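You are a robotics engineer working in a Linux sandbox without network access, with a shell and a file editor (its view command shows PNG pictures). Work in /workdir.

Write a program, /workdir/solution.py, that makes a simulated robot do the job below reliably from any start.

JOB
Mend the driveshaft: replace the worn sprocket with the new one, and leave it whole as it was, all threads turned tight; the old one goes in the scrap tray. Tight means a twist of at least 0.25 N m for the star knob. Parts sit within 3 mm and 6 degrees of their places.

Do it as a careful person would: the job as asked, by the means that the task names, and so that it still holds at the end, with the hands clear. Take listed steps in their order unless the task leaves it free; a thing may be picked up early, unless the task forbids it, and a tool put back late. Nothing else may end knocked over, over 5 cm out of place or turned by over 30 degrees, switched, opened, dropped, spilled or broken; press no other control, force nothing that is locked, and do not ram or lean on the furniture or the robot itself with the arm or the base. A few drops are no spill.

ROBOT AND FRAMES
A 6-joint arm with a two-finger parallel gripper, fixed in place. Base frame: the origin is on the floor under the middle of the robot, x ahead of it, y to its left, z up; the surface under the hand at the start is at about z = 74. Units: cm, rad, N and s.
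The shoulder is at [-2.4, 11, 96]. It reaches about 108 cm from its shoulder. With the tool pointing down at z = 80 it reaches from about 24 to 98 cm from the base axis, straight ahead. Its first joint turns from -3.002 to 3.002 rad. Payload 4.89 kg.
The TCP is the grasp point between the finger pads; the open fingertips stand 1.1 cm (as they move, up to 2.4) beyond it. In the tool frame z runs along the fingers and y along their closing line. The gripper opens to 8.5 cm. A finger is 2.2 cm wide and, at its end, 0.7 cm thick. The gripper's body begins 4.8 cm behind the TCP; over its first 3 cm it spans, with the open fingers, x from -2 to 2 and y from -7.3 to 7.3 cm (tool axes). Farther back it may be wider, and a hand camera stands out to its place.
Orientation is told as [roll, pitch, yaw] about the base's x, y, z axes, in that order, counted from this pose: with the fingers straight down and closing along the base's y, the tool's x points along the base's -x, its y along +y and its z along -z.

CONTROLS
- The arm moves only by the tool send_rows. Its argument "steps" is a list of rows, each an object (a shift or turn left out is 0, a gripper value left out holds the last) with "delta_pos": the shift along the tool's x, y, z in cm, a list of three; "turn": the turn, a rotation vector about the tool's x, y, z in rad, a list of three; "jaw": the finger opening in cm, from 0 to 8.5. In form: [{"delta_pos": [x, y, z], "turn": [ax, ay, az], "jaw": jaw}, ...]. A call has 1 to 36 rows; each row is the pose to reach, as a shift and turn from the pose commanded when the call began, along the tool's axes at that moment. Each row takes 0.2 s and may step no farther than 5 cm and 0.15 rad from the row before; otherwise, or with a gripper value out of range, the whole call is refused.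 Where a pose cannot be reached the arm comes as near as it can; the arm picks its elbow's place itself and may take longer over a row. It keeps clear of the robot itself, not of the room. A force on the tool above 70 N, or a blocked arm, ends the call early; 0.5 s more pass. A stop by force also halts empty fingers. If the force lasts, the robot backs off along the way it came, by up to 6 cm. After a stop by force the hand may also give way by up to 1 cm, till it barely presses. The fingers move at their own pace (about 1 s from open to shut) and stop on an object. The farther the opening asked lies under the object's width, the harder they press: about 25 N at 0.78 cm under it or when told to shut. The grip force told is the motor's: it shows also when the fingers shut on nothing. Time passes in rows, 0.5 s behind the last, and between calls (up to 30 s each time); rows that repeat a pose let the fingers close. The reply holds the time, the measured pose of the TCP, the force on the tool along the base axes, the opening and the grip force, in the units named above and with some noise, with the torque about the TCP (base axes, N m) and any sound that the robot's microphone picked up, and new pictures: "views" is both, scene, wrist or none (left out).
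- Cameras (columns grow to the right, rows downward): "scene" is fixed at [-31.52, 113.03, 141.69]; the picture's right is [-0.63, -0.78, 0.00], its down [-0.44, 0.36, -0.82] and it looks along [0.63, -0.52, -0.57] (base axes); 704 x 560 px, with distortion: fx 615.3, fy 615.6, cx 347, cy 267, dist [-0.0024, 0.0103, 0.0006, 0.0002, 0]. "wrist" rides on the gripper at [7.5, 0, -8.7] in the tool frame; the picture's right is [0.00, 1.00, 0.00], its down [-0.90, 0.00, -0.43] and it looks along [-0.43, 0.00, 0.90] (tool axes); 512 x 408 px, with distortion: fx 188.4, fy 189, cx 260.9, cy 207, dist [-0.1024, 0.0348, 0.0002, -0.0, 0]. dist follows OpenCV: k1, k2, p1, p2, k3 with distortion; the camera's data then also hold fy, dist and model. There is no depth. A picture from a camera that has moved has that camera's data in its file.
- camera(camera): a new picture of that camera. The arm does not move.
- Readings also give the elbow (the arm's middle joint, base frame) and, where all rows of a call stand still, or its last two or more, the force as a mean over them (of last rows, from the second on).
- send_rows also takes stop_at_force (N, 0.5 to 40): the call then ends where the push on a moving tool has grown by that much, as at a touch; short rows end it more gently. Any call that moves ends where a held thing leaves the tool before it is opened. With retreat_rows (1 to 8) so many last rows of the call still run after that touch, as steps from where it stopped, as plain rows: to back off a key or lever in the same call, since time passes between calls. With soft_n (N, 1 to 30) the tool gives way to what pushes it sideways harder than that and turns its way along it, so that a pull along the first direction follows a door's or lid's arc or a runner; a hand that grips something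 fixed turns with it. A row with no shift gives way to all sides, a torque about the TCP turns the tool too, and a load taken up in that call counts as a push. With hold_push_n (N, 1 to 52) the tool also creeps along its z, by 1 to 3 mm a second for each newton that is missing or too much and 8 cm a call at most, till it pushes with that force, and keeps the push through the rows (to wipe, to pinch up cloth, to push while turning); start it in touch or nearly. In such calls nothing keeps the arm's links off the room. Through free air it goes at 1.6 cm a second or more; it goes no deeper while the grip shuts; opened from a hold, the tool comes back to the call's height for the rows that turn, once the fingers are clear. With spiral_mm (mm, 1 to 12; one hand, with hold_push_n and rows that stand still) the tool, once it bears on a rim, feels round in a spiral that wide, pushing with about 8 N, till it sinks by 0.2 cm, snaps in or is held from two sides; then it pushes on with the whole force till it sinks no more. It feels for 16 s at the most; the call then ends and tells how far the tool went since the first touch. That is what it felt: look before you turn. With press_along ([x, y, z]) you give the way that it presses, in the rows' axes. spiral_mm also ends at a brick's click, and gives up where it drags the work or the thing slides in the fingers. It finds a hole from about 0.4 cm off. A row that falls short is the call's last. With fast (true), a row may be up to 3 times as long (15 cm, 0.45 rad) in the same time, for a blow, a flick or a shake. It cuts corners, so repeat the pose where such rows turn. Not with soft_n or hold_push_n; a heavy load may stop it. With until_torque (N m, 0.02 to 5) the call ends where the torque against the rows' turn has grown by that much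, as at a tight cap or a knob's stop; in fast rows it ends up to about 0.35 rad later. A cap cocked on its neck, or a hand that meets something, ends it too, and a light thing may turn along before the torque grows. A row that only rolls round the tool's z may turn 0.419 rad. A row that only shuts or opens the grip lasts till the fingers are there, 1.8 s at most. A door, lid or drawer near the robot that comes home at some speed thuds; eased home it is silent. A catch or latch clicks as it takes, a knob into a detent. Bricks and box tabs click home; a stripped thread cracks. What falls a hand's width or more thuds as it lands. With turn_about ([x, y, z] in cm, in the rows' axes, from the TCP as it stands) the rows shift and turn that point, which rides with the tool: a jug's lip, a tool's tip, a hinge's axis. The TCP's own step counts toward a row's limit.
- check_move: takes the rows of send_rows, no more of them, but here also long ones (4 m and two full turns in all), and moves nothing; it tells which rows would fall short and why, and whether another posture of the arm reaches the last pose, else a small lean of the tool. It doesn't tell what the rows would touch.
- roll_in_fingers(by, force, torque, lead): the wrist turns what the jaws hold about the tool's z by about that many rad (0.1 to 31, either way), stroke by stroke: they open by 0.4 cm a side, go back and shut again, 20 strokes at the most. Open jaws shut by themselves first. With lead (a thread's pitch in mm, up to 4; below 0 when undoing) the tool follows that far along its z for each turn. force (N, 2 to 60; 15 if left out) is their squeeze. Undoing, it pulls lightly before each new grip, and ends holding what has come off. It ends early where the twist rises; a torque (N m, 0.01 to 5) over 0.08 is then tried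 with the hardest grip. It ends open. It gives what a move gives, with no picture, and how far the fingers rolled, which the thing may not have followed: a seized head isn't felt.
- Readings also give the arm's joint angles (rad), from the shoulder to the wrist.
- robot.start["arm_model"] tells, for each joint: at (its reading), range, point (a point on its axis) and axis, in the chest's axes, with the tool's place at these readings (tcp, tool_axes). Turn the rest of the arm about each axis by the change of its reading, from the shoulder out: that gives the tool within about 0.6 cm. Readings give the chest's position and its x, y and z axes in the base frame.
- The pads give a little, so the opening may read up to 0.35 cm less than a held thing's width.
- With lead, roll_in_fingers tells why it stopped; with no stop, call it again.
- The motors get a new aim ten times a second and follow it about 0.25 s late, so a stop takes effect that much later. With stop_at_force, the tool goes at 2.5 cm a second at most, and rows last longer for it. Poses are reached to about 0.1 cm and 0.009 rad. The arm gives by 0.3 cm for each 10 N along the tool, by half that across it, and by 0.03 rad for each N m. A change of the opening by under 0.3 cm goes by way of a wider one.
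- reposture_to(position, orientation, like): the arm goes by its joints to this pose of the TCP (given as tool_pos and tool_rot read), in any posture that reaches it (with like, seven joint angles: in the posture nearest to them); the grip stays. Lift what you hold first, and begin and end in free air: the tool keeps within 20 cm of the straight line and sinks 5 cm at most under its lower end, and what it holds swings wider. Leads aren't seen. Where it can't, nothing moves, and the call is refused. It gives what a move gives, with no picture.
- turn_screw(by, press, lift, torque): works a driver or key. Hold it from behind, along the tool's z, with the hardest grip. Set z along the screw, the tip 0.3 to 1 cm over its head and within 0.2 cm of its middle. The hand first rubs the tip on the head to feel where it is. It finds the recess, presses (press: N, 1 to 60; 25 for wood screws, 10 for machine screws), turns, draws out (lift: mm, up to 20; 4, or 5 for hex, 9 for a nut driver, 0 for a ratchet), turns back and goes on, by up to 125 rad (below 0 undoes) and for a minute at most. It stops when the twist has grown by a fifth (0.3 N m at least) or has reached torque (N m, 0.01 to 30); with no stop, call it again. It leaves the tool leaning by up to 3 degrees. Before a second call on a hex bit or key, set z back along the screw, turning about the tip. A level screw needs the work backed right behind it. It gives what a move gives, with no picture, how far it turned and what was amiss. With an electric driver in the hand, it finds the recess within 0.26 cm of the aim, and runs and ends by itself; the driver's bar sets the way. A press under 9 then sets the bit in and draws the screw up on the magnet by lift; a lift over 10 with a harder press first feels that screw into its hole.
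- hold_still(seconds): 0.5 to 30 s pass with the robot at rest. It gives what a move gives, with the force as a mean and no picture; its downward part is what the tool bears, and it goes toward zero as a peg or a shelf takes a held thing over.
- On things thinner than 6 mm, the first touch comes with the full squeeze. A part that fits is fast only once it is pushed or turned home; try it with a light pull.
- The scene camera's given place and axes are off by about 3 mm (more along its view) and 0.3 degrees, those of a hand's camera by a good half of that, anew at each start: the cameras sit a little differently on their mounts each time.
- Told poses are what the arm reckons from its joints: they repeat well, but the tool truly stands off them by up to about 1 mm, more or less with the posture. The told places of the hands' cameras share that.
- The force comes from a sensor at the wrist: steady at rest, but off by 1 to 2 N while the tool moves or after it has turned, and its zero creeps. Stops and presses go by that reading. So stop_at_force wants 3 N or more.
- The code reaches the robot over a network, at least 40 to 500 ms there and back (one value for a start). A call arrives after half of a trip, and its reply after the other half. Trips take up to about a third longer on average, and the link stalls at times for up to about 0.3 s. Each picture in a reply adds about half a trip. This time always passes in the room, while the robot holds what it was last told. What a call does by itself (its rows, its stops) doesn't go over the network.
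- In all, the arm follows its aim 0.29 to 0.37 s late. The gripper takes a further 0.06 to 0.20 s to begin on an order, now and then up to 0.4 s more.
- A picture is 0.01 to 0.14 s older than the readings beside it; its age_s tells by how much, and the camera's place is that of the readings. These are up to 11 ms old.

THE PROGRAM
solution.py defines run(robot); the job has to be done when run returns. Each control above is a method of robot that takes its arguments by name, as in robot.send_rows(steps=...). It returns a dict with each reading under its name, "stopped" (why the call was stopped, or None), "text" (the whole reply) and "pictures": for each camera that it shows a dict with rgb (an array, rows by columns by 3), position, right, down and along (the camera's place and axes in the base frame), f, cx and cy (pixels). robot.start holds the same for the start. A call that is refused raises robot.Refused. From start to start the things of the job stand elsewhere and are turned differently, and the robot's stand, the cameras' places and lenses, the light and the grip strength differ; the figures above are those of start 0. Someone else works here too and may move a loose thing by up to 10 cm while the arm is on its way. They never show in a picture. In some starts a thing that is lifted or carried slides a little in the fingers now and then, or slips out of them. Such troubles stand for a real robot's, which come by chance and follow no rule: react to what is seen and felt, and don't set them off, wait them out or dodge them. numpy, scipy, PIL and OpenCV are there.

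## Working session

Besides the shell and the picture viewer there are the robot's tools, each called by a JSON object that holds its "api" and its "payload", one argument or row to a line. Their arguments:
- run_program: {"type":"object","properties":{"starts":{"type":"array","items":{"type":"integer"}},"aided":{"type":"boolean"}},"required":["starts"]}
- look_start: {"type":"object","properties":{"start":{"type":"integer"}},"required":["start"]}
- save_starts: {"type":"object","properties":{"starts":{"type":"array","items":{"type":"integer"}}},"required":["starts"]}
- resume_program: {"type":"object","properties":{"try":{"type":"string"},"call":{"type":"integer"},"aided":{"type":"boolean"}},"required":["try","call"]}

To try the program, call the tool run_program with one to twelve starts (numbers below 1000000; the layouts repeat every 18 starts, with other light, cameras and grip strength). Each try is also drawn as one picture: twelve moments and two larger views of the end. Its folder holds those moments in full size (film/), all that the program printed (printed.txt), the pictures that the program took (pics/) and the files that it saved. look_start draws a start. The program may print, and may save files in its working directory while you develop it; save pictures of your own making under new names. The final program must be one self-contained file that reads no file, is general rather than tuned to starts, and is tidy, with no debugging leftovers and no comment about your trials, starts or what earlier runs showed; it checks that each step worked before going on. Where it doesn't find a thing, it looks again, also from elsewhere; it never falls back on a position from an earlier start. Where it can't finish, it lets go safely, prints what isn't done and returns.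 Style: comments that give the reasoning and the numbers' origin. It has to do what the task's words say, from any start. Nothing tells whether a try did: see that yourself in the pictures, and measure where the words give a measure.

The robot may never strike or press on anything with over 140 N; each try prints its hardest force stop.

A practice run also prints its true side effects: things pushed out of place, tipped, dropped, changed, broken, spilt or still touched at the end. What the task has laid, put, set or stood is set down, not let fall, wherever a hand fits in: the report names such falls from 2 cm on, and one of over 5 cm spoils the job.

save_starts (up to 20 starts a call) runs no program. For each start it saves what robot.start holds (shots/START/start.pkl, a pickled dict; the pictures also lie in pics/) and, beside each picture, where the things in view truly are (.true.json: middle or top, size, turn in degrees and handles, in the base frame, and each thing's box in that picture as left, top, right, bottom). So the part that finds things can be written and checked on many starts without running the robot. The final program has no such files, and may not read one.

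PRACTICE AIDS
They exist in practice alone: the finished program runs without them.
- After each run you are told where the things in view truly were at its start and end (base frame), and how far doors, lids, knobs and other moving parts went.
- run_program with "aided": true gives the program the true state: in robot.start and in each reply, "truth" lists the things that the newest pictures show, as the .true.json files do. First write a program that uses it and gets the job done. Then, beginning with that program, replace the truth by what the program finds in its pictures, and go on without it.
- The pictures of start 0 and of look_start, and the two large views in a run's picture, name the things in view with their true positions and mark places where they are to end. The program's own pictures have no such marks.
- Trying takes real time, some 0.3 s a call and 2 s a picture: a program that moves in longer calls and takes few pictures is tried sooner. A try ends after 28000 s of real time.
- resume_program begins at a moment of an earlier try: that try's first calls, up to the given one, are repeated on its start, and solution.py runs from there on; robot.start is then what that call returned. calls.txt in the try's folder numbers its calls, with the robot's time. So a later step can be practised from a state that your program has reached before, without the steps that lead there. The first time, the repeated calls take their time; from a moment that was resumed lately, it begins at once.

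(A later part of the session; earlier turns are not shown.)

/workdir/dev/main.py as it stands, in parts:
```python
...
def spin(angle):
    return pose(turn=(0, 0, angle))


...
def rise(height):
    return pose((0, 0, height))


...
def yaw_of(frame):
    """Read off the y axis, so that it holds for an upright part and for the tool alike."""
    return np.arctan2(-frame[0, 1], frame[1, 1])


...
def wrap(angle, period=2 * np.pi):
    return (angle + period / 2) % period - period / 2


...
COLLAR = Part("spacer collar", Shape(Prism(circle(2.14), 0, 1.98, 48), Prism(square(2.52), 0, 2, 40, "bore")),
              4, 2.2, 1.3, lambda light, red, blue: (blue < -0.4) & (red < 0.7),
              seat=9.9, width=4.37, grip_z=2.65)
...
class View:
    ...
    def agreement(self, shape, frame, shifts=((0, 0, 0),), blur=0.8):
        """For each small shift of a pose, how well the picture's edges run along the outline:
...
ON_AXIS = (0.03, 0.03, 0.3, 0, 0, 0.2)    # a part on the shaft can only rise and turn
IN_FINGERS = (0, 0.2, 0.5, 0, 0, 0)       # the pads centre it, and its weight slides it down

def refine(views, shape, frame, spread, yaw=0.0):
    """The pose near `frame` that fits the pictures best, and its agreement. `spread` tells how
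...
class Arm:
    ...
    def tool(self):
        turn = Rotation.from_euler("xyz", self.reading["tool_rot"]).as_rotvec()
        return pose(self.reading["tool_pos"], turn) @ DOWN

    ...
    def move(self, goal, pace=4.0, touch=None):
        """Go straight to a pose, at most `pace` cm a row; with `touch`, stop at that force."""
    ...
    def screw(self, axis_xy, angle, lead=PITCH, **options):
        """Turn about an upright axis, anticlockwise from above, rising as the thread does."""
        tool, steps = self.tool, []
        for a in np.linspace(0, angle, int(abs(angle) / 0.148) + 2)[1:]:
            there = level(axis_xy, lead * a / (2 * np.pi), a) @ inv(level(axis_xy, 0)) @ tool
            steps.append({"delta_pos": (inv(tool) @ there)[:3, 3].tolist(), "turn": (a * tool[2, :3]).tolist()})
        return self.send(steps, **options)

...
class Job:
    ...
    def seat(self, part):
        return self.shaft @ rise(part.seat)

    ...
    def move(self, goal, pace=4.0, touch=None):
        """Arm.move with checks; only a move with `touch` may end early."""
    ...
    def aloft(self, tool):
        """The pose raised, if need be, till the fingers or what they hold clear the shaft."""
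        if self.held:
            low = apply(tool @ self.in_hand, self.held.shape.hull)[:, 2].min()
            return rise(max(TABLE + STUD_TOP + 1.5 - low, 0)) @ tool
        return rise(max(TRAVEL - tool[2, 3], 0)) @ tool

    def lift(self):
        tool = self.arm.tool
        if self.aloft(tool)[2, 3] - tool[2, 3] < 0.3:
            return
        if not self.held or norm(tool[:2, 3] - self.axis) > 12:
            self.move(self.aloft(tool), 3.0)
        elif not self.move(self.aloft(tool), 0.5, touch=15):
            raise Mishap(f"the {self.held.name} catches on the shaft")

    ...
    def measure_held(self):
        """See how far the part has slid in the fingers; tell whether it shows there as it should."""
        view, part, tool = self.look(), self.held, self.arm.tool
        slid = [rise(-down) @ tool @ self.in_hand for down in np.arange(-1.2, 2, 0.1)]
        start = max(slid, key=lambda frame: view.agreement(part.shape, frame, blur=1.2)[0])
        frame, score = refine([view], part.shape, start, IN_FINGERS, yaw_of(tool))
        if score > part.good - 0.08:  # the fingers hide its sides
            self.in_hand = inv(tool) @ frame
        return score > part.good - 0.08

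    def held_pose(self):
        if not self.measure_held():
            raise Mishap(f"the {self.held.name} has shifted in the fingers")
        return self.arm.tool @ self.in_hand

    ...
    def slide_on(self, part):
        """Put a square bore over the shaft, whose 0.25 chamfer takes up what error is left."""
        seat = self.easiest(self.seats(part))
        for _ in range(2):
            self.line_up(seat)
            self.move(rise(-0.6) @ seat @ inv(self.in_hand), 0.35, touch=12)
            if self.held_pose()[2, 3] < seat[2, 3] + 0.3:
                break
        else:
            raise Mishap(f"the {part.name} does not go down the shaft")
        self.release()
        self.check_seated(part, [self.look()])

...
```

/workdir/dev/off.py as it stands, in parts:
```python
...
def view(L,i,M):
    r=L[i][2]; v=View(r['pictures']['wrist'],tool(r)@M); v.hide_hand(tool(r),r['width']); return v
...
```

{"api": "run_program", "payload": {
  "starts": [7,10,21,24,30,32,33,34,35,37,38,44],
  "aided": true
}}

```text
start 7: the program ran to its end; ended at 786 s after 384 calls; force stops 0; side effects: none; picture: runs/013_start7/film.png
truly, at the start (base frame, cm): new sprocket middle [49.4, 35.8, 76.2], turned 13.0 degrees; spacer collar middle [49.9, 64.0, 84.9], turned -45.0 degrees; star knob middle [49.9, 64.0, 87.3], turned -45.0 degrees; worn sprocket middle [49.9, 64.0, 81.7], turned -45.0 degrees; scrap tray top [29.0, 89.8, 74.4], turned -45.0 degrees
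truly, at the end (base frame, cm): new sprocket middle [49.8, 64.0, 81.7], turned 45.0 degrees; spacer collar middle [49.9, 64.0, 84.9], turned -45.0 degrees; star knob middle [49.9, 64.0, 87.3], turned 95.0 degrees; worn sprocket middle [29.6, 89.5, 76.6], turned -18.0 degrees; scrap tray top [29.0, 89.8, 74.4], turned -45.0 degrees; scrap tray middle [29.0, 89.8, 75.5], turned -45.0 degrees

start 10: the program ran to its end; ended at 601 s after 344 calls; force stops 0; side effects: none; picture: runs/013_start10/film.png
truly, at the start (base frame, cm): new sprocket middle [47.3, 46.3, 76.2], turned -104.0 degrees; spacer collar middle [49.9, 71.1, 84.9], turned -45.0 degrees; star knob middle [49.9, 71.1, 87.3], turned -45.0 degrees; worn sprocket middle [49.9, 71.1, 81.7], turned -45.0 degrees; scrap tray top [29.0, 96.9, 74.4], turned -45.0 degrees
truly, at the end (base frame, cm): new sprocket middle [49.9, 71.1, 81.7], turned -135.0 degrees; spacer collar middle [49.9, 71.0, 84.9], turned -46.0 degrees; star knob middle [49.9, 71.1, 87.3], turned 100.0 degrees; worn sprocket middle [29.4, 96.9, 76.6], turned -21.0 degrees; scrap tray top [29.0, 96.9, 74.4], turned -45.0 degrees; scrap tray middle [29.0, 96.9, 75.5], turned -45.0 degrees; leaflet middle [64.9, 94.9, 87.3], turned -51.0 degrees

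start 21: the program ran to its end; ended at 592 s after 308 calls; force stops 0; side effects: none; picture: runs/013_start21/film.png
truly, at the start (base frame, cm): new sprocket middle [70.8, 37.2, 76.2], turned -14.0 degrees; spacer collar middle [46.3, 53.4, 84.9], turned -45.0 degrees; star knob middle [46.3, 53.4, 87.3], turned -45.0 degrees; worn sprocket middle [46.3, 53.4, 81.7], turned -45.0 degrees; scrap tray top [25.5, 79.2, 74.4], turned -45.0 degrees
truly, at the end (base frame, cm): new sprocket middle [46.3, 53.4, 81.7], turned 45.0 degrees; spacer collar middle [46.3, 53.4, 84.9], turned -45.0 degrees; star knob middle [46.3, 53.4, 87.3], turned 97.0 degrees; worn sprocket middle [25.7, 78.5, 76.6], turned -31.0 degrees; scrap tray top [25.5, 79.2, 74.4], turned -45.0 degrees; scrap tray middle [25.5, 79.2, 75.5], turned -45.0 degrees; leaflet middle [55.2, 89.4, 87.3], turned -36.0 degrees

start 24: the program ran to its end; ended at 644 s after 369 calls; force stops 0; side effects: none; picture: runs/013_start24/film.png
truly, at the start (base frame, cm): new sprocket middle [63.0, 42.9, 76.2], turned 126.0 degrees; spacer collar middle [46.3, 53.4, 84.9], turned -45.0 degrees; star knob middle [46.3, 53.4, 87.3], turned -45.0 degrees; worn sprocket middle [46.3, 53.4, 81.7], turned -45.0 degrees; scrap tray top [25.5, 79.2, 74.4], turned -45.0 degrees
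truly, at the end (base frame, cm): new sprocket middle [46.3, 53.3, 81.7], turned 135.0 degrees; spacer collar middle [46.3, 53.4, 84.9], turned -45.0 degrees; star knob middle [46.3, 53.4, 87.3], turned 91.0 degrees; worn sprocket middle [26.1, 78.4, 76.6], turned -30.0 degrees; scrap tray top [25.5, 79.2, 74.4], turned -45.0 degrees; scrap tray middle [25.5, 79.2, 75.5], turned -45.0 degrees

start 30: the program ran to its end; ended at 860 s after 401 calls; force stops 0; side effects: none; picture: runs/013_start30/film.png
truly, at the start (base frame, cm): new sprocket middle [64.8, 35.7, 76.2], turned 107.0 degrees; spacer collar middle [46.3, 53.4, 84.9], turned -45.0 degrees; star knob middle [46.3, 53.4, 87.3], turned -45.0 degrees; worn sprocket middle [46.3, 53.4, 81.7], turned -45.0 degrees; scrap tray top [25.5, 79.2, 74.4], turned -45.0 degrees
truly, at the end (base frame, cm): new sprocket middle [46.3, 53.3, 81.7], turned 135.0 degrees; spacer collar middle [46.4, 53.4, 84.9], turned -46.0 degrees; star knob middle [46.3, 53.4, 87.3], turned 92.0 degrees; worn sprocket middle [25.8, 78.9, 76.6], turned -16.0 degrees; scrap tray top [25.5, 79.2, 74.4], turned -45.0 degrees; scrap tray middle [25.5, 79.2, 75.5], turned -45.0 degrees; leaflet middle [59.0, 88.8, 87.3], turned -42.0 degrees

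start 32: the program ran to its end; ended at 646 s after 361 calls; force stops 0; side effects: none; picture: runs/013_start32/film.png
truly, at the start (base frame, cm): new sprocket middle [66.9, 53.7, 76.2], turned 143.0 degrees; spacer collar middle [46.3, 60.4, 84.9], turned -45.0 degrees; star knob middle [46.3, 60.4, 87.3], turned -45.0 degrees; worn sprocket middle [46.3, 60.4, 81.7], turned -45.0 degrees; scrap tray top [25.5, 86.3, 74.4], turned -45.0 degrees
truly, at the end (base frame, cm): new sprocket middle [46.4, 60.4, 81.7], turned 135.0 degrees; spacer collar middle [46.4, 60.4, 84.9], turned -44.0 degrees; star knob middle [46.3, 60.4, 87.3], turned 96.0 degrees; worn sprocket middle [25.9, 85.6, 76.6], turned -16.0 degrees; scrap tray top [25.5, 86.3, 74.4], turned -45.0 degrees; scrap tray middle [25.5, 86.3, 75.5], turned -45.0 degrees; leaflet middle [59.4, 97.0, 87.3], turned -46.0 degrees

start 33: the program ran to its end; ended at 685 s after 377 calls; force stops 0; side effects: none; picture: runs/013_start33/film.png
truly, at the start (base frame, cm): new sprocket middle [36.9, 38.4, 76.2], turned 68.0 degrees; spacer collar middle [39.3, 60.4, 84.9], turned -45.0 degrees; star knob middle [39.3, 60.4, 87.3], turned -45.0 degrees; worn sprocket middle [39.3, 60.4, 81.7], turned -45.0 degrees; scrap tray top [18.4, 86.3, 74.4], turned -45.0 degrees
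truly, at the end (base frame, cm): new sprocket middle [39.3, 60.4, 81.7], turned 135.0 degrees; spacer collar middle [39.3, 60.5, 84.9], turned -45.0 degrees; star knob middle [39.3, 60.4, 87.3], turned 102.0 degrees; worn sprocket middle [18.7, 85.7, 76.6], turned -16.0 degrees; scrap tray top [18.4, 86.3, 74.4], turned -45.0 degrees; scrap tray middle [18.4, 86.3, 75.5], turned -45.0 degrees

start 34: the program ran to its end; ended at 701 s after 393 calls; force stops 0; side effects: none; picture: runs/013_start34/film.png
truly, at the start (base frame, cm): new sprocket middle [58.8, 38.1, 76.2], turned 54.0 degrees; spacer collar middle [53.4, 60.4, 84.9], turned -45.0 degrees; star knob middle [53.4, 60.4, 87.3], turned -45.0 degrees; worn sprocket middle [53.4, 60.4, 81.7], turned -45.0 degrees
truly, at the end (base frame, cm): new sprocket middle [53.4, 60.4, 81.7], turned 45.0 degrees; spacer collar middle [53.4, 60.4, 84.9], turned -46.0 degrees; star knob middle [53.4, 60.4, 87.3], turned 92.0 degrees; worn sprocket middle [32.6, 86.8, 76.6], turned -30.0 degrees; scrap tray top [32.5, 86.3, 74.4], turned -45.0 degrees; scrap tray middle [32.5, 86.3, 75.5], turned -45.0 degrees

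start 35: the program ran to its end; ended at 729 s after 378 calls; force stops 0; side effects: none; picture: runs/013_start35/film.png
truly, at the start (base frame, cm): new sprocket middle [58.7, 42.2, 76.2], turned -147.0 degrees; spacer collar middle [46.3, 60.5, 84.9], turned -45.0 degrees; star knob middle [46.3, 60.5, 87.3], turned -45.0 degrees; worn sprocket middle [46.3, 60.5, 81.7], turned -45.0 degrees; scrap tray top [25.5, 86.3, 74.4], turned -45.0 degrees
truly, at the end (base frame, cm): new sprocket middle [46.4, 60.5, 81.7], turned -135.0 degrees; spacer collar middle [46.3, 60.5, 84.9], turned -46.0 degrees; star knob middle [46.3, 60.5, 87.3], turned 94.0 degrees; worn sprocket middle [25.6, 86.0, 76.6], turned -15.0 degrees; scrap tray top [25.5, 86.3, 74.4], turned -45.0 degrees; scrap tray middle [25.5, 86.3, 75.5], turned -45.0 degrees

start 37: the program ran to its end; ended at 454 s after 202 calls; force stops 0; side effects: none; picture: runs/013_start37/film.png
truly, at the start (base frame, cm): new sprocket middle [48.8, 39.2, 76.2], turned 102.0 degrees; spacer collar middle [35.7, 56.9, 84.9], turned -45.0 degrees; star knob middle [35.7, 56.9, 87.3], turned -45.0 degrees; worn sprocket middle [35.7, 56.9, 81.7], turned -45.0 degrees; scrap tray top [14.8, 82.7, 74.4], turned -45.0 degrees
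truly, at the end (base frame, cm): new sprocket middle [35.2, 35.4, 76.2], turned 118.0 degrees; spacer collar middle [17.7, 52.0, 75.0], turned -30.0 degrees; star knob middle [26.2, 43.4, 75.4], turned 120.0 degrees; worn sprocket middle [15.2, 82.5, 76.6], turned -16.0 degrees; scrap tray top [14.8, 82.7, 74.4], turned -45.0 degrees

start 38: the program ran to its end; ended at 584 s after 326 calls; force stops 0; side effects: none; picture: runs/013_start38/film.png
truly, at the start (base frame, cm): new sprocket middle [59.8, 43.9, 76.2], turned -143.0 degrees; spacer collar middle [39.3, 60.4, 84.9], turned -45.0 degrees; star knob middle [39.3, 60.4, 87.3], turned -45.0 degrees; worn sprocket middle [39.3, 60.4, 81.7], turned -45.0 degrees; scrap tray top [18.4, 86.3, 74.4], turned -45.0 degrees
truly, at the end (base frame, cm): new sprocket middle [39.3, 60.5, 81.7], turned -135.0 degrees; spacer collar middle [39.3, 60.4, 84.9], turned -45.0 degrees; star knob middle [39.3, 60.4, 87.3], turned 103.0 degrees; worn sprocket middle [18.8, 85.8, 76.6], turned -16.0 degrees; scrap tray top [18.4, 86.3, 74.4], turned -45.0 degrees; scrap tray middle [18.4, 86.3, 75.5], turned -45.0 degrees; leaflet middle [52.1, 94.3, 87.3], turned -41.0 degrees

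start 44: the program ran to its end; ended at 693 s after 391 calls; force stops 0; side effects: none; picture: runs/013_start44/film.png
truly, at the start (base frame, cm): new sprocket middle [67.7, 41.4, 76.2], turned -51.0 degrees; spacer collar middle [53.4, 60.5, 84.9], turned -45.0 degrees; star knob middle [53.4, 60.5, 87.3], turned -45.0 degrees; worn sprocket middle [53.4, 60.5, 81.7], turned -45.0 degrees; scrap tray top [32.5, 86.3, 74.4], turned -45.0 degrees
truly, at the end (base frame, cm): new sprocket middle [53.4, 60.5, 81.7], turned -45.0 degrees; spacer collar middle [53.4, 60.4, 84.9], turned -45.0 degrees; star knob middle [53.4, 60.5, 87.3], turned 90.0 degrees; worn sprocket middle [32.6, 86.0, 76.6], turned -21.0 degrees; scrap tray top [32.5, 86.3, 74.4], turned -45.0 degrees; scrap tray middle [32.5, 86.3, 75.5], turned -45.0 degrees
```

```bash
cd /workdir && cat > dev/msg.sh <<'E'
for d in runs/$1_*; do echo "== $d: $(grep -v '^#\|^   \|^cpu\|is mended' $d/printed.txt | cut -c1-200 | uniq -c | sed 's/^ *1 //' | tr '\n' '|')"; done
E
sh dev/msg.sh 013; tail -75 runs/013_start37/printed.txt | cut -c1-210 | grep -v '^ *$'
```

```text
== runs/013_start10: The star knob is tight with 0.43 N m.|
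== runs/013_start21: Trying again: the new sprocket is not where it was seen.|The star knob is tight with 0.48 N m.|
== runs/013_start24: The star knob is tight with 0.48 N m.|
== runs/013_start30: Trying again: the worn sprocket slipped out of the fingers.|Trying again: the new sprocket slipped out of the fingers.|The star knob is tight with 0.43 N m.|
== runs/013_start32: The star knob is tight with 0.45 N m.|
== runs/013_start33: Trying again: the new sprocket is not where it was seen.|The star knob is tight with 0.41 N m.|
== runs/013_start34: Trying again: the new sprocket slipped out of the fingers.|The star knob is tight with 0.50 N m.|
== runs/013_start35: Trying again: the new sprocket is not where it was seen.|The star knob is tight with 0.46 N m.|
== runs/013_start37: Trying again: the new sprocket has shifted in the fingers.|     11 Trying again: the new sprocket catches on the shaft.|Stopped: the new sprocket could not be brought to its place. Not done: fit the new sprocket; fit the spacer collar; screw the star knob on tight; check the scrap tray.|
== runs/013_start38: The star knob is tight with 0.42 N m.|
== runs/013_start44: The star knob is tight with 0.41 N m.|
== runs/013_start7: The star knob is tight with 0.44 N m.|
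#151 take>close_on>jaw t358 [48.84, 39.19, 78.55] [0.003, -0.003, 0.466] F [-0.6, -0.1, 1.4] Tz -0.06 w 5.16 37.7  
#152 take>look>look t360 [48.84, 39.19, 78.55] [0.003, -0.003, 0.466] F [0.7, -0.3, -0.7] Tz -0.02 w 5.16 37.6  
    search new sprocket take>search score 0.93 [48.83 39.18 74.  ] y101.8 t0.0 | true [48.8, 39.2, 76.2] foot 74.0 y102.0 t0
#153 take>lift t363 [48.91, 39.2, 92.96] [0.003, -0.003, 0.466] F [-0.2, 0.0, -3.5] Tz -0.02 w 5.16 37.7  
#154 held_pose>measure_held>look>look t364 [48.91, 39.2, 92.93] [0.003, -0.003, 0.466] F [0.0, 0.2, -3.3] Tz -0.02 w 5.16 37.8  
    fit new sprocket line_up>held_pose>measure_held>refine score 0.92 [48.9  39.19 88.4 ] y101.8 t0.0 | true [48.9, 39.2, 90.6] foot 88.3 y102.0 t0
#155 slide_on>line_up>travel t367 [35.63, 56.97, 92.99] [0.002, 0.0, 1.045] F [-0.3, -0.8, -3.3] Tz 0.03 w 5.16 38.1  
#156 held_pose>measure_held>look>look t369 [35.65, 56.94, 93.0] [0.003, 0.0, 1.044] F [0.0, -0.7, -3.5] Tz 0.02 w 5.16 38.1  
    fit new sprocket line_up>held_pose>measure_held>refine score 0.82 [35.64 56.92 88.46] y135.0 t0.2 | true [35.7, 56.9, 90.6] foot 88.4 y135.0 t0
#157 slide_on>line_up t371 [35.64, 56.93, 92.05] [0.003, 0.0, 1.044] F [0.2, 0.8, -2.2] Tz 0.01 w 5.16 38.3  
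#158 slide_on>line_up>settle t372 [35.75, 56.99, 91.99] [0.007, -0.009, 1.043] F [-0.4, 0.3, -2.0] Tz 0.0 w 5.16 37.6  
#159 slide_on>line_up>settle t373 [35.64, 56.95, 92.04] [0.002, 0.0, 1.044] F [0.1, 0.3, -2.3] Tz -0.01 w 5.16 37.5  
#160 held_pose>measure_held>look>look t375 [35.65, 56.95, 92.04] [0.003, 0.0, 1.044] F [-0.2, 0.5, -2.6] Tz -0.01 w 5.16 37.4  
    fit new sprocket line_up>held_pose>measure_held>refine score 0.84 [35.64 56.93 87.5 ] y135.0 t0.2 | true [35.7, 56.9, 89.7] foot 87.5 y135.0 t0
#161 slide_on t379 [35.7, 56.98, 87.94] [0.002, -0.002, 1.048] F [0.0, -0.5, 2.5] Tz 0.15 w 5.16 38.5  
#162 slide_on t383 [35.7, 56.98, 83.9] [0.002, -0.005, 1.047] F [0.3, 0.7, -1.9] Tz 0.26 w 5.16 37.6 STOP stopped in row 13: the force on the tool changed by as much as was asked; the commanded pose now lies on
#163 slide_on>wait t384 [35.7, 56.97, 83.9] [0.002, -0.005, 1.047] F [0.8, 3.5, -3.6] Tz 0.55 w 5.16 37.4  
#164 held_pose>measure_held>look>look t385 [35.7, 56.97, 83.9] [0.002, -0.005, 1.047] F [0.9, 3.3, -3.7] Tz 0.55 w 5.16 38.1  
    fit new sprocket slide_on>held_pose>measure_held>refine score 0.22 [35.7  56.97 79.49] y135.1 t0.1 | true [35.7, 56.9, 81.7] foot 79.5 y133.0 t0
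Trying again: the new sprocket has shifted in the fingers.
#165 park>travel>lift t388 [35.68, 56.98, 84.3] [0.002, -0.005, 1.047] F [-0.7, -1.5, 5.8] Tz 0.3 w 5.16 38.5 STOP stopped in row 3: the force on the tool changed by as much as was asked; the commanded pose now
#166 park>travel>lift>wait t389 [35.68, 56.98, 84.28] [0.002, -0.005, 1.046] F [-0.1, 2.0, 5.4] Tz 0.53 w 5.16 38.3  
Trying again: the new sprocket catches on the shaft.
#167 park>travel>lift t391 [35.7, 56.97, 84.81] [0.002, -0.007, 1.045] F [-0.8, 1.5, 7.9] Tz 0.51 w 5.16 37.5 STOP stopped in row 4: the force on the tool changed by as much as was asked; the commanded pose now
#168 park>travel>lift>wait t392 [35.7, 56.97, 84.8] [0.002, -0.007, 1.045] F [-0.5, 1.5, 7.7] Tz 0.51 w 5.16 37.7  
Trying again: the new sprocket catches on the shaft.
#169 park>travel>lift t394 [35.71, 56.97, 85.48] [0.002, -0.008, 1.045] F [-1.4, -2.8, 12.2] Tz 0.49 w 5.16 37.8 STOP stopped in row 4: the force on the tool changed by as much as was asked; the commanded pose 
#170 park>travel>lift>wait t395 [35.71, 56.97, 85.47] [0.002, -0.008, 1.045] F [-1.5, -3.3, 11.5] Tz 0.51 w 5.16 37.8  
Trying again: the new sprocket catches on the shaft.
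#171 park>travel>lift t397 [35.7, 56.96, 85.81] [0.002, -0.008, 1.045] F [-0.3, -0.7, 4.2] Tz 0.33 w 5.16 37.9 STOP stopped in row 5: the force on the tool changed by as much as was asked; the commanded pose no
#172 park>travel>lift>wait t399 [35.7, 56.96, 85.81] [0.0, -0.008, 1.045] F [-0.5, -1.2, 3.5] Tz 0.58 w 5.16 37.9  
Trying again: the new sprocket catches on the shaft.
#173 park>travel>lift t400 [35.71, 56.99, 86.48] [0.0, -0.004, 1.044] F [-2.4, -4.1, 11.3] Tz 0.49 w 5.16 37.4 STOP stopped in row 4: the force on the tool changed by as much as was asked; the commanded pose no
#174 park>travel>lift>wait t402 [35.71, 56.99, 86.47] [0.0, -0.004, 1.044] F [-2.4, -3.6, 10.9] Tz 0.5 w 5.16 37.5  
Trying again: the new sprocket catches on the shaft.
#175 park>travel>lift t404 [35.69, 56.99, 87.16] [0.0, -0.005, 1.044] F [-1.9, -3.3, 11.7] Tz 0.52 w 5.16 37.9 STOP stopped in row 5: the force on the tool changed by as much as was asked; the commanded pose no
#176 park>travel>lift>wait t405 [35.69, 56.99, 87.15] [0.0, -0.004, 1.044] F [-2.1, -2.8, 11.2] Tz 0.54 w 5.16 37.9  
Trying again: the new sprocket catches on the shaft.
#177 park>travel>lift t407 [35.69, 56.98, 87.57] [0.0, -0.004, 1.044] F [-0.6, -2.1, 4.9] Tz 0.52 w 5.16 37.7 STOP stopped in row 5: the force on the tool changed by as much as was asked; the commanded pose now
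#178 park>travel>lift>wait t408 [35.69, 56.98, 87.57] [0.0, -0.004, 1.044] F [-0.8, -2.2, 5.2] Tz 0.53 w 5.16 37.4  
Trying again: the new sprocket catches on the shaft.
#179 park>travel>lift t410 [35.72, 56.99, 88.17] [0.0, -0.004, 1.042] F [-1.8, -2.8, 9.3] Tz 0.47 w 5.16 37.4 STOP stopped in row 4: the force on the tool changed by as much as was asked; the commanded pose now
#180 park>travel>lift>wait t412 [35.72, 56.99, 88.15] [0.0, -0.004, 1.042] F [-1.7, -2.8, 8.8] Tz 0.46 w 5.16 37.7  
Trying again: the new sprocket catches on the shaft.
#181 park>travel>lift t413 [35.69, 56.99, 88.86] [-0.002, -0.002, 1.042] F [-2.3, -3.1, 10.5] Tz 0.48 w 5.16 37.4 STOP stopped in row 5: the force on the tool changed by as much as was asked; the commanded pose
#182 park>travel>lift>wait t415 [35.69, 56.99, 88.85] [-0.002, -0.002, 1.042] F [-2.3, -3.1, 9.8] Tz 0.48 w 5.16 38.3  
Trying again: the new sprocket catches on the shaft.
#183 park>travel>lift t417 [35.68, 57.0, 89.48] [-0.002, 0.0, 1.042] F [-2.6, -4.2, 9.4] Tz 0.48 w 5.16 37.7 STOP stopped in row 5: the force on the tool changed by as much as was asked; the commanded pose now 
#184 park>travel>lift>wait t418 [35.68, 57.01, 89.47] [-0.004, 0.0, 1.042] F [-3.0, -3.9, 9.3] Tz 0.48 w 5.16 37.9  
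Trying again: the new sprocket catches on the shaft.
#185 park>travel>lift t420 [35.71, 57.03, 89.7] [-0.002, -0.003, 1.028] F [0.9, 1.8, -0.2] Tz 0.03 w 5.16 37.4 STOP stopped in row 5: the force on the tool changed by as much as was asked; the commanded pose no
#186 park>travel>lift>wait t422 [35.71, 57.03, 89.7] [-0.002, -0.004, 1.03] F [0.2, 1.9, 2.5] Tz 0.07 w 5.16 37.6  
Trying again: the new sprocket catches on the shaft.
Stopped: the new sprocket could not be brought to its place. Not done: fit the new sprocket; fit the spacer collar; screw the star knob on tight; check the scrap tray.
#187 withdraw>park>travel>lift t424 [35.75, 56.91, 92.74] [0.006, 0.002, 1.037] F [-0.5, 0.0, -3.1] Tz -0.01 w 5.16 37.2  
#188 withdraw>park>travel t427 [35.2, 35.48, 92.88] [0.006, 0.002, 1.037] F [-0.3, 0.2, -2.1] Tz -0.01 w 5.16 38.4  
#189 withdraw>park>travel t429 [35.2, 35.48, 92.96] [0.0, -0.009, 0.785] F [-0.1, 0.3, -2.4] Tz -0.01 w 5.16 37.4  
#190 park>look_past>look>look t430 [35.2, 35.48, 92.95] [0.0, -0.009, 0.785] F [-0.2, 0.2, -2.0] Tz 0.0 w 5.16 37.8  
#191 withdraw>park>travel t431 [35.19, 35.37, 93.0] [0.007, -0.003, 0.785] F [-0.3, 0.6, -2.3] Tz 0.0 w 5.16 38.2  
#192 set_down>measure_held>look>look t433 [35.19, 35.37, 93.0] [0.007, -0.003, 0.785] F [-0.3, 0.7, -2.1] Tz 0.0 w 5.16 37.3  
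    fit new sprocket park>set_down>measure_held>refine score 0.60 [35.18 35.37 88.63] y120.1 t0.2 | true [35.2, 35.3, 90.8] foot 88.5 y118.0 t1
#193 withdraw>park>set_down t435 [35.28, 35.49, 84.31] [0.002, -0.003, 0.777] F [-0.1, -0.1, -2.3] Tz -0.01 w 5.16 37.8  
#194 withdraw>park>set_down t438 [35.15, 35.45, 79.43] [0.002, -0.003, 0.785] F [0.1, 0.3, -1.8] Tz 0.01 w 5.16 37.4  
#195 withdraw>park>set_down t441 [35.19, 35.47, 78.41] [0.001, -0.009, 0.785] F [-0.2, -0.1, -3.3] Tz 0.0 w 5.16 37.4 STOP stopped in row 10: the force on the tool changed by as much as was asked; the commanded
#196 withdraw>park>set_down>wait t443 [35.23, 35.49, 78.42] [0.002, -0.005, 0.785] F [-0.3, -0.2, -1.9] Tz 0.0 w 5.16 38.1  
#197 set_down>measure_held>look>look t444 [35.23, 35.49, 78.42] [0.002, -0.005, 0.785] F [-0.9, -0.2, -2.2] Tz 0.0 w 5.16 37.5  
    fit new sprocket park>set_down>measure_held>refine score 0.63 [35.24 35.48 74.05] y120.1 t0.1 | true [35.2, 35.4, 76.2] foot 74.0 y118.0 t0
#198 park>set_down>release>jaw t446 [35.23, 35.49, 78.42] [0.002, -0.005, 0.785] F [-0.2, -0.7, -0.6] Tz -0.02 w 7.37 0.0  
#199 withdraw>park>set_down t448 [35.16, 35.44, 82.39] [0.002, -0.005, 0.785] F [-0.3, -0.2, -1.5] Tz -0.02 w 7.37 0.0  
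#200 park>still_there>look>look t449 [35.17, 35.43, 82.4] [0.002, -0.005, 0.785] F [-0.1, -0.3, -1.5] Tz -0.02 w 7.37 0.2  
    fit new sprocket park>still_there>recognise>refine score 0.93 [35.18 35.46 74.  ] y118.1 t0.0 | true [35.2, 35.4, 76.2] foot 74.0 y118.0 t0
#201 withdraw>travel>lift t452 [35.17, 35.39, 92.97] [0.002, -0.005, 0.785] F [-0.2, -0.2, -1.4] Tz -0.02 w 7.37 0.0  
#202 withdraw>travel t454 [35.16, 35.5, 106.05] [0.002, 0.002, 0.785] F [-0.5, -0.6, -1.2] Tz -0.05 w 7.37 0.0  
cpu 12
```

```bash
cd /workdir && cat > dev/ed.py <<'E'
class Ed:
    def __init__(s,p='/workdir/dev/main.py'): s.p=p; s.s=open(p).read()
    def __call__(s,a,b):
        assert s.s.count(a)==1,(s.s.count(a),a)
        s.s=s.s.replace(a,b)
    def save(s):
        open(s.p,'w').write(s.s); open('/workdir/solution.py','w').write(s.s+open('/workdir/dev/wrap.py').read())
        compile(s.s,'m','exec')
E
python - <<'E'
import sys; sys.path.insert(0,'dev')
from ed import Ed
rep=Ed()
rep("IN_FINGERS = (0, 0.2, 0.5, 0, 0, 0)       # the pads centre it, and its weight slides it down",
    "IN_FINGERS = (0, 0.2, 0.5, 0, 0, 0.2)     # the pads centre it, and its weight slides it down")
rep("""        slid = [rise(-down) @ tool @ self.in_hand for down in np.arange(-1.2, 2, 0.1)]
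        start = max(slid, key=lambda frame: view.agreement(part.shape, frame, blur=1.2)[0])
        frame, score = refine([view], part.shape, start, IN_FINGERS, yaw_of(tool))
""","""        # Only its bore shows the collar's turn, and in the air the bore's rims are too faint.
        spread = np.multiply(IN_FINGERS, (1, 1, 1, 1, 1, part is not COLLAR))
        slid = [rise(-down) @ tool @ self.in_hand @ spin(turn)
                for down in np.arange(-1.2, 2, 0.1) for turn in {-spread[5] / 5, 0, spread[5] / 5}]
        start = max(slid, key=lambda frame: view.agreement(part.shape, frame, blur=1.2)[0])
        frame, score = refine([view], part.shape, start, spread, yaw_of(tool))
""")
rep("""    def lift(self):
""","""    def along_shaft(self, z):
        \"\"\"Slide the held part till the TCP is at this height; tell whether it got there. A bore
        that binds on the square twists the hand, which then gives way by more than the arm's
        spring has (0.03 rad for each N m).\"\"\"
        for _ in range(4):
            if self.move(rise(z - self.arm.tool[2, 3]) @ self.arm.tool, 0.4, touch=13):
                return True
            twist = self.arm.twist(1)
            if abs(twist) < 0.2:
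                break
            self.arm.screw(self.axis, 0.05 * twist, lead=0)
        return False

    def lift(self):
""")
rep("elif not self.move(self.aloft(tool), 0.5, touch=15):","elif not self.along_shaft(self.aloft(tool)[2, 3]):")
rep("""            self.move(rise(-0.6) @ seat @ inv(self.in_hand), 0.35, touch=12)
            if self.held_pose()[2, 3] < seat[2, 3] + 0.3:
""","""            self.along_shaft((seat @ inv(self.in_hand))[2, 3] - 0.6)
            self.measure_held()
            if (self.arm.tool @ self.in_hand)[2, 3] < seat[2, 3] + 0.3:
""")
rep.save()
E
grep -h -B3 -A12 'slipped' runs/013_start30/printed.txt runs/013_start34/printed.txt | cut -c1-190 | grep -v 'look>look'
```

```text
#130 take>lift t290 [46.3, 53.4, 91.5] [-0.003, 0.0, 0.792] F [0.8, -0.6, 0.2] Tz -0.01 w 3.55 0.0 STOP stopped in row 17: the held thing left the tool; the commanded pose is now the measure
#131 take>lift>wait t292 [46.3, 53.41, 91.51] [-0.003, 0.0, 0.792] F [0.3, -0.4, -0.3] Tz 0.0 w 3.55 0.1  
#132 take>lift>check_grip>jaw t294 [46.31, 53.41, 91.51] [-0.003, 0.0, 0.792] F [0.2, -0.3, -0.3] Tz 0.0 w 8.48 0.1  
Trying again: the worn sprocket slipped out of the fingers.
#133 find>examine>travel>lift t295 [46.32, 53.39, 93.0] [-0.003, 0.0, 0.792] F [0.2, 0.3, -0.6] Tz -0.01 w 8.48 0.0  
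#134 find>examine>travel t296 [46.3, 53.38, 95.95] [-0.003, 0.0, 0.857] F [-0.1, 0.5, -0.4] Tz -0.01 w 8.48 0.0  
#136 find>examine>look_round>travel t300 [46.3, 53.4, 95.95] [-0.002, 0.0, 2.458] F [3.1, -0.3, 1.5] Tz -0.06 w 8.48 0.0  
#137 find>examine>look_round>travel t301 [46.3, 53.41, 96.06] [-0.002, 0.0, 2.458] F [3.6, 0.1, 1.2] Tz -0.07 w 8.48 0.0  
#139 find>examine>look_round>travel t305 [46.27, 53.4, 95.99] [0.002, 0.004, 0.854] F [0.3, -0.3, -0.6] Tz 0.0 w 8.48 0.0  
#140 find>examine>look_round>travel t306 [46.26, 53.4, 96.0] [-0.005, -0.002, 0.857] F [0.4, -0.1, -0.8] Tz 0.0 w 8.48 0.1  
#142 find>examine>look_round>travel t309 [46.27, 53.41, 96.0] [0.002, -0.005, -0.742] F [-4.6, -0.2, -3.6] Tz 0.08 w 8.48 0.1  
#143 find>examine>look_round>travel t310 [46.27, 53.41, 95.99] [-0.004, 0.003, -0.74] F [-4.1, -0.2, -3.7] Tz 0.08 w 8.48 0.1  
--
#182 slide_on>line_up>travel t420 [48.8, 51.09, 93.02] [0.009, 0.0, 0.726] F [-0.8, 2.0, -0.3] Tz -0.03 w 3.47 0.0 STOP stopped in row 10: the held thing left the tool; the commanded pose is
#183 slide_on>line_up>travel>wait t421 [48.94, 50.98, 93.0] [0.007, 0.0, 0.722] F [0.7, 1.2, -0.2] Tz -0.03 w 3.47 0.0  
#184 line_up>travel>check_grip>jaw t423 [48.94, 50.98, 93.0] [0.007, 0.0, 0.722] F [0.6, 0.7, 0.1] Tz -0.03 w 8.51 0.1  
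Trying again: the new sprocket slipped out of the fingers.
#185 find>examine>travel t425 [48.95, 50.98, 96.02] [0.0, 0.005, 0.805] F [0.6, 1.1, -0.4] Tz -0.03 w 8.51 0.1  
#187 find>examine>look_round>travel t428 [48.96, 50.99, 96.03] [0.002, 0.001, 2.411] F [3.4, 0.7, 1.4] Tz -0.11 w 8.51 0.0  
#188 find>examine>look_round>travel t429 [48.96, 50.99, 96.03] [0.0, 0.001, 2.407] F [3.3, 0.5, 1.6] Tz -0.1 w 8.51 0.1  
#190 find>examine>look_round>travel t433 [48.96, 51.0, 95.99] [-0.002, 0.002, 0.796] F [0.2, 0.0, 0.1] Tz -0.03 w 8.51 0.0  
#191 find>examine>look_round>travel t434 [48.96, 51.0, 96.01] [0.0, 0.002, 0.808] F [0.5, 0.4, -0.2] Tz -0.03 w 8.51 0.0  
#193 find>examine>look_round>travel t437 [48.93, 51.01, 96.02] [0.001, 0.001, -0.794] F [-3.8, 0.0, -2.6] Tz 0.06 w 8.51 0.1  
#194 find>examine>look_round>travel t438 [48.93, 51.01, 96.0] [0.002, 0.002, -0.792] F [-3.4, 0.2, -2.6] Tz 0.06 w 8.51 0.1  
    search new sprocket find>examine>spot_fallen>search score 0.82 [58.64 41.85 74.  ] y25.2 t0.0 | true [58.6, 41.8, 76.2] foot 74.0 y115.0 t0
--
#155 take>lift t302 [58.67, 38.08, 92.03] [0.0, 0.0, 0.672] F [0.0, 0.2, -0.2] Tz 0.0 w 3.48 0.0 STOP stopped in row 8: the held thing left the tool; the commanded pose is now the measured o
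#156 take>lift>wait t303 [58.69, 38.09, 92.08] [0.0, -0.002, 0.672] F [-0.5, 0.0, -0.2] Tz 0.0 w 3.48 0.1  
#157 take>lift>check_grip>jaw t306 [58.69, 38.09, 92.08] [0.0, -0.002, 0.672] F [-0.5, -0.1, -0.1] Tz 0.0 w 8.51 0.0  
Trying again: the new sprocket slipped out of the fingers.
#158 find>examine>travel>lift t306 [58.71, 38.07, 93.0] [0.0, -0.002, 0.672] F [-0.4, 0.0, -0.5] Tz 0.0 w 8.51 0.1  
#159 find>examine>travel t308 [58.69, 38.08, 95.97] [0.0, -0.002, 0.576] F [-0.1, 0.1, -0.5] Tz -0.01 w 8.51 0.1  
#161 find>examine>look_round>travel t310 [58.67, 38.08, 95.96] [0.001, -0.003, 2.18] F [-3.9, -0.6, -2.8] Tz -0.03 w 8.51 0.1  
#162 find>examine>look_round>travel t311 [58.74, 38.16, 96.07] [0.003, 0.005, 2.169] F [-3.7, -0.1, -2.4] Tz 0.0 w 8.51 0.0  
#164 find>examine>look_round>travel t314 [58.73, 38.16, 96.06] [-0.004, 0.005, 0.579] F [0.1, 0.0, 0.1] Tz 0.0 w 8.51 0.0  
#165 find>examine>look_round>travel t315 [58.76, 38.13, 95.97] [0.004, -0.005, 0.574] F [0.4, 0.0, 0.7] Tz 0.01 w 8.51 0.1  
#167 find>examine>look_round>travel t318 [58.76, 38.13, 95.97] [0.007, 0.002, -1.024] F [4.8, 0.4, 3.6] Tz 0.02 w 8.51 0.1  
#168 find>examine>look_round>travel t319 [58.66, 38.09, 95.96] [-0.001, 0.004, -1.021] F [4.9, 0.6, 4.0] Tz 0.0 w 8.51 0.0  
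```

{"api": "run_program", "payload": {
  "starts": [37,100,101,102,103,104,105,106,107,108,109,110],
  "aided": true
}}

```text
start 37: the program ran to its end; ended at 774 s after 365 calls; force stops 0; side effects: none; picture: runs/014_start37/film.png
truly, at the start (base frame, cm): new sprocket middle [48.8, 39.2, 76.2], turned 102.0 degrees; spacer collar middle [35.7, 56.9, 84.9], turned -45.0 degrees; star knob middle [35.7, 56.9, 87.3], turned -45.0 degrees; worn sprocket middle [35.7, 56.9, 81.7], turned -45.0 degrees; scrap tray top [14.8, 82.7, 74.4], turned -45.0 degrees
truly, at the end (base frame, cm): new sprocket middle [35.7, 57.0, 81.7], turned 135.0 degrees; spacer collar middle [35.7, 56.9, 84.9], turned -45.0 degrees; star knob middle [35.7, 56.9, 87.3], turned 97.0 degrees; worn sprocket middle [15.1, 82.5, 76.6], turned -15.0 degrees; scrap tray top [14.8, 82.7, 74.4], turned -45.0 degrees; scrap tray middle [14.8, 82.7, 75.5], turned -45.0 degrees; leaflet middle [43.2, 90.4, 87.3], turned -47.0 degrees

start 100: the program ran to its end; ended at 703 s after 345 calls; force stops 0; side effects: none; picture: runs/014_start100/film.png
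truly, at the start (base frame, cm): new sprocket middle [47.3, 46.3, 76.2], turned -104.0 degrees; spacer collar middle [49.9, 71.1, 84.9], turned -45.0 degrees; star knob middle [49.9, 71.1, 87.3], turned -45.0 degrees; worn sprocket middle [49.9, 71.1, 81.7], turned -45.0 degrees; scrap tray top [29.0, 96.9, 74.4], turned -45.0 degrees
truly, at the end (base frame, cm): new sprocket middle [49.9, 71.1, 81.7], turned -135.0 degrees; spacer collar middle [49.9, 71.0, 84.9], turned -45.0 degrees; star knob middle [49.9, 71.1, 87.3], turned 101.0 degrees; worn sprocket middle [29.1, 96.5, 76.6], turned -25.0 degrees; scrap tray top [29.0, 96.9, 74.4], turned -45.0 degrees; scrap tray middle [29.0, 96.9, 75.5], turned -45.0 degrees; leaflet middle [64.9, 94.9, 87.3], turned -51.0 degrees

start 101: the program ran to its end; ended at 739 s after 400 calls; force stops 0; side effects: none; picture: runs/014_start101/film.png
truly, at the start (base frame, cm): new sprocket middle [66.5, 57.2, 76.2], turned -145.0 degrees; spacer collar middle [46.3, 60.4, 84.9], turned -45.0 degrees; star knob middle [46.3, 60.4, 87.3], turned -45.0 degrees; worn sprocket middle [46.3, 60.4, 81.7], turned -45.0 degrees; scrap tray top [25.5, 86.3, 74.4], turned -45.0 degrees
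truly, at the end (base frame, cm): new sprocket middle [46.4, 60.4, 81.7], turned -135.0 degrees; spacer collar middle [46.4, 60.5, 84.9], turned -45.0 degrees; star knob middle [46.3, 60.4, 87.3], turned 97.0 degrees; worn sprocket middle [25.7, 85.8, 76.6], turned -15.0 degrees; scrap tray top [25.5, 86.3, 74.4], turned -45.0 degrees; scrap tray middle [25.5, 86.3, 75.5], turned -45.0 degrees; leaflet middle [56.0, 93.5, 87.3], turned -57.0 degrees

start 102: the program ran to its end; ended at 741 s after 330 calls; force stops 0; side effects: none; picture: runs/014_start102/film.png
truly, at the start (base frame, cm): new sprocket middle [64.8, 35.7, 76.2], turned 107.0 degrees; spacer collar middle [46.3, 53.4, 84.9], turned -45.0 degrees; star knob middle [46.3, 53.4, 87.3], turned -45.0 degrees; worn sprocket middle [46.3, 53.4, 81.7], turned -45.0 degrees; scrap tray top [25.5, 79.2, 74.4], turned -45.0 degrees
truly, at the end (base frame, cm): new sprocket middle [46.4, 53.4, 81.7], turned 135.0 degrees; spacer collar middle [46.3, 53.4, 84.9], turned -45.0 degrees; star knob middle [46.3, 53.4, 87.3], turned 91.0 degrees; worn sprocket middle [25.7, 79.1, 76.6], turned -30.0 degrees; scrap tray top [25.5, 79.2, 74.4], turned -45.0 degrees; scrap tray middle [25.5, 79.2, 75.5], turned -45.0 degrees; leaflet middle [59.0, 88.8, 87.3], turned -42.0 degrees

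start 103: the program ran to its end; ended at 688 s after 365 calls; force stops 0; side effects: none; picture: runs/014_start103/film.png
truly, at the start (base frame, cm): new sprocket middle [64.4, 40.6, 76.2], turned 99.0 degrees; spacer collar middle [53.4, 60.4, 84.9], turned -45.0 degrees; star knob middle [53.4, 60.4, 87.3], turned -45.0 degrees; worn sprocket middle [53.4, 60.4, 81.7], turned -45.0 degrees; scrap tray top [32.5, 86.3, 74.4], turned -45.0 degrees
truly, at the end (base frame, cm): new sprocket middle [53.4, 60.5, 81.7], turned 135.0 degrees; spacer collar middle [53.4, 60.4, 84.9], turned -45.0 degrees; star knob middle [53.4, 60.4, 87.3], turned 90.0 degrees; worn sprocket middle [32.5, 85.7, 76.6], turned -31.0 degrees; scrap tray top [32.5, 86.3, 74.4], turned -45.0 degrees; scrap tray middle [32.5, 86.3, 75.5], turned -45.0 degrees

start 104: the program ran to its end; ended at 626 s after 365 calls; force stops 0; side effects: none; picture: runs/014_start104/film.png
truly, at the start (base frame, cm): new sprocket middle [66.9, 53.7, 76.2], turned 143.0 degrees; spacer collar middle [46.3, 60.4, 84.9], turned -45.0 degrees; star knob middle [46.3, 60.4, 87.3], turned -45.0 degrees; worn sprocket middle [46.3, 60.4, 81.7], turned -45.0 degrees; scrap tray top [25.5, 86.3, 74.4], turned -45.0 degrees
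truly, at the end (base frame, cm): new sprocket middle [46.3, 60.4, 81.7], turned 135.0 degrees; spacer collar middle [46.4, 60.4, 84.9], turned -45.0 degrees; star knob middle [46.3, 60.4, 87.3], turned 96.0 degrees; worn sprocket middle [25.4, 86.2, 76.6], turned -30.0 degrees; scrap tray top [25.5, 86.3, 74.4], turned -45.0 degrees; scrap tray middle [25.5, 86.3, 75.5], turned -45.0 degrees; leaflet middle [59.4, 97.0, 87.3], turned -46.0 degrees

start 105: the program ran to its end; ended at 688 s after 350 calls; force stops 0; side effects: none; picture: runs/014_start105/film.png
truly, at the start (base frame, cm): new sprocket middle [36.9, 38.4, 76.2], turned 68.0 degrees; spacer collar middle [39.3, 60.4, 84.9], turned -45.0 degrees; star knob middle [39.3, 60.4, 87.3], turned -45.0 degrees; worn sprocket middle [39.3, 60.4, 81.7], turned -45.0 degrees; scrap tray top [18.4, 86.3, 74.4], turned -45.0 degrees
truly, at the end (base frame, cm): new sprocket middle [39.3, 60.5, 81.7], turned 45.0 degrees; spacer collar middle [39.3, 60.5, 84.9], turned -46.0 degrees; star knob middle [39.3, 60.4, 87.3], turned 102.0 degrees; worn sprocket middle [19.1, 85.6, 76.6], turned -15.0 degrees; scrap tray top [18.4, 86.3, 74.4], turned -45.0 degrees; scrap tray middle [18.4, 86.3, 75.5], turned -45.0 degrees

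start 106: the program ran to its end; ended at 730 s after 368 calls; force stops 0; side effects: none; picture: runs/014_start106/film.png
truly, at the start (base frame, cm): new sprocket middle [58.8, 38.1, 76.2], turned 54.0 degrees; spacer collar middle [53.4, 60.5, 84.9], turned -45.0 degrees; star knob middle [53.4, 60.5, 87.3], turned -45.0 degrees; worn sprocket middle [53.4, 60.5, 81.7], turned -45.0 degrees; scrap tray top [32.5, 86.3, 74.4], turned -45.0 degrees
truly, at the end (base frame, cm): new sprocket middle [53.4, 60.4, 81.7], turned 45.0 degrees; spacer collar middle [53.4, 60.4, 84.9], turned -45.0 degrees; star knob middle [53.4, 60.5, 87.3], turned 89.0 degrees; worn sprocket middle [33.1, 86.1, 76.6], turned -29.0 degrees; scrap tray top [32.5, 86.3, 74.4], turned -45.0 degrees; scrap tray middle [32.5, 86.3, 75.5], turned -45.0 degrees

start 107: the program ran to its end; ended at 685 s after 383 calls; force stops 0; side effects: none; picture: runs/014_start107/film.png
truly, at the start (base frame, cm): new sprocket middle [58.7, 42.2, 76.2], turned -147.0 degrees; spacer collar middle [46.3, 60.5, 84.9], turned -45.0 degrees; star knob middle [46.3, 60.5, 87.3], turned -45.0 degrees; worn sprocket middle [46.3, 60.5, 81.7], turned -45.0 degrees; scrap tray top [25.5, 86.3, 74.4], turned -45.0 degrees
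truly, at the end (base frame, cm): new sprocket middle [46.3, 60.4, 81.7], turned -135.0 degrees; spacer collar middle [46.3, 60.5, 84.9], turned -45.0 degrees; star knob middle [46.3, 60.5, 87.3], turned 96.0 degrees; worn sprocket middle [25.9, 85.9, 76.6], turned -15.0 degrees; scrap tray top [25.5, 86.3, 74.4], turned -45.0 degrees; scrap tray middle [25.5, 86.3, 75.5], turned -45.0 degrees

start 108: the program ran to its end; ended at 658 s after 323 calls; force stops 0; side effects: none; picture: runs/014_start108/film.png
truly, at the start (base frame, cm): new sprocket middle [36.5, 43.2, 76.2], turned 131.0 degrees; spacer collar middle [39.3, 60.4, 84.9], turned -45.0 degrees; star knob middle [39.3, 60.4, 87.3], turned -45.0 degrees; worn sprocket middle [39.3, 60.4, 81.7], turned -45.0 degrees; scrap tray top [18.4, 86.3, 74.4], turned -45.0 degrees
truly, at the end (base frame, cm): new sprocket middle [39.3, 60.5, 81.7], turned 135.0 degrees; spacer collar middle [39.3, 60.5, 84.9], turned -45.0 degrees; star knob middle [39.3, 60.4, 87.3], turned 104.0 degrees; worn sprocket middle [18.6, 86.1, 76.6], turned -16.0 degrees; scrap tray top [18.4, 86.3, 74.4], turned -45.0 degrees; scrap tray middle [18.4, 86.3, 75.5], turned -45.0 degrees

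start 109: the program ran to its end; ended at 823 s after 395 calls; force stops 0; side effects: none; picture: runs/014_start109/film.png
truly, at the start (base frame, cm): new sprocket middle [48.8, 39.1, 76.2], turned 102.0 degrees; spacer collar middle [35.7, 56.9, 84.9], turned -45.0 degrees; star knob middle [35.7, 56.9, 87.3], turned -45.0 degrees; worn sprocket middle [35.7, 56.9, 81.7], turned -45.0 degrees; scrap tray top [14.9, 82.7, 74.4], turned -45.0 degrees
truly, at the end (base frame, cm): new sprocket middle [35.7, 56.9, 81.7], turned 135.0 degrees; spacer collar middle [35.7, 57.0, 84.9], turned -45.0 degrees; star knob middle [35.7, 56.9, 87.3], turned 98.0 degrees; worn sprocket middle [15.1, 82.2, 76.6], turned -16.0 degrees; scrap tray top [14.9, 82.7, 74.4], turned -45.0 degrees; scrap tray middle [14.9, 82.7, 75.5], turned -45.0 degrees; leaflet middle [43.2, 90.4, 87.3], turned -47.0 degrees

start 110: the program ran to its end; ended at 677 s after 358 calls; force stops 0; side effects: none; picture: runs/014_start110/film.png
truly, at the start (base frame, cm): new sprocket middle [59.8, 43.9, 76.2], turned -143.0 degrees; spacer collar middle [39.2, 60.5, 84.9], turned -45.0 degrees; star knob middle [39.2, 60.5, 87.3], turned -45.0 degrees; worn sprocket middle [39.2, 60.5, 81.7], turned -45.0 degrees; scrap tray top [18.4, 86.3, 74.4], turned -45.0 degrees
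truly, at the end (base frame, cm): new sprocket middle [39.3, 60.5, 81.7], turned -135.0 degrees; spacer collar middle [39.3, 60.4, 84.9], turned -45.0 degrees; star knob middle [39.2, 60.5, 87.3], turned 103.0 degrees; worn sprocket middle [18.8, 85.7, 76.6], turned -14.0 degrees; scrap tray top [18.4, 86.3, 74.4], turned -45.0 degrees; scrap tray middle [18.4, 86.3, 75.5], turned -45.0 degrees; leaflet middle [52.1, 94.4, 87.3], turned -41.0 degrees
```

```bash
cd /workdir && sh dev/msg.sh 014
```

```text
== runs/014_start100: The star knob is tight with 0.47 N m.|
== runs/014_start101: Trying again: the worn sprocket slipped out of the fingers.|Trying again: the spacer collar is not where it was seen.|The star knob is tight with 0.42 N m.|
== runs/014_start102: The star knob is tight with 0.49 N m.|
== runs/014_start103: The star knob is tight with 0.42 N m.|
== runs/014_start104: The star knob is tight with 0.51 N m.|
== runs/014_start105: The star knob is tight with 0.40 N m.|
== runs/014_start106: The star knob is tight with 0.56 N m.|
== runs/014_start107: Trying again: the new sprocket slipped out of the fingers.|The star knob is tight with 0.55 N m.|
== runs/014_start108: The star knob is tight with 0.42 N m.|
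== runs/014_start109: Trying again: the new sprocket is not where it was seen.|The star knob is tight with 0.49 N m.|
== runs/014_start110: Trying again: the new sprocket is not where it was seen.|The star knob is tight with 0.42 N m.|
== runs/014_start37: The star knob is tight with 0.63 N m.|
```

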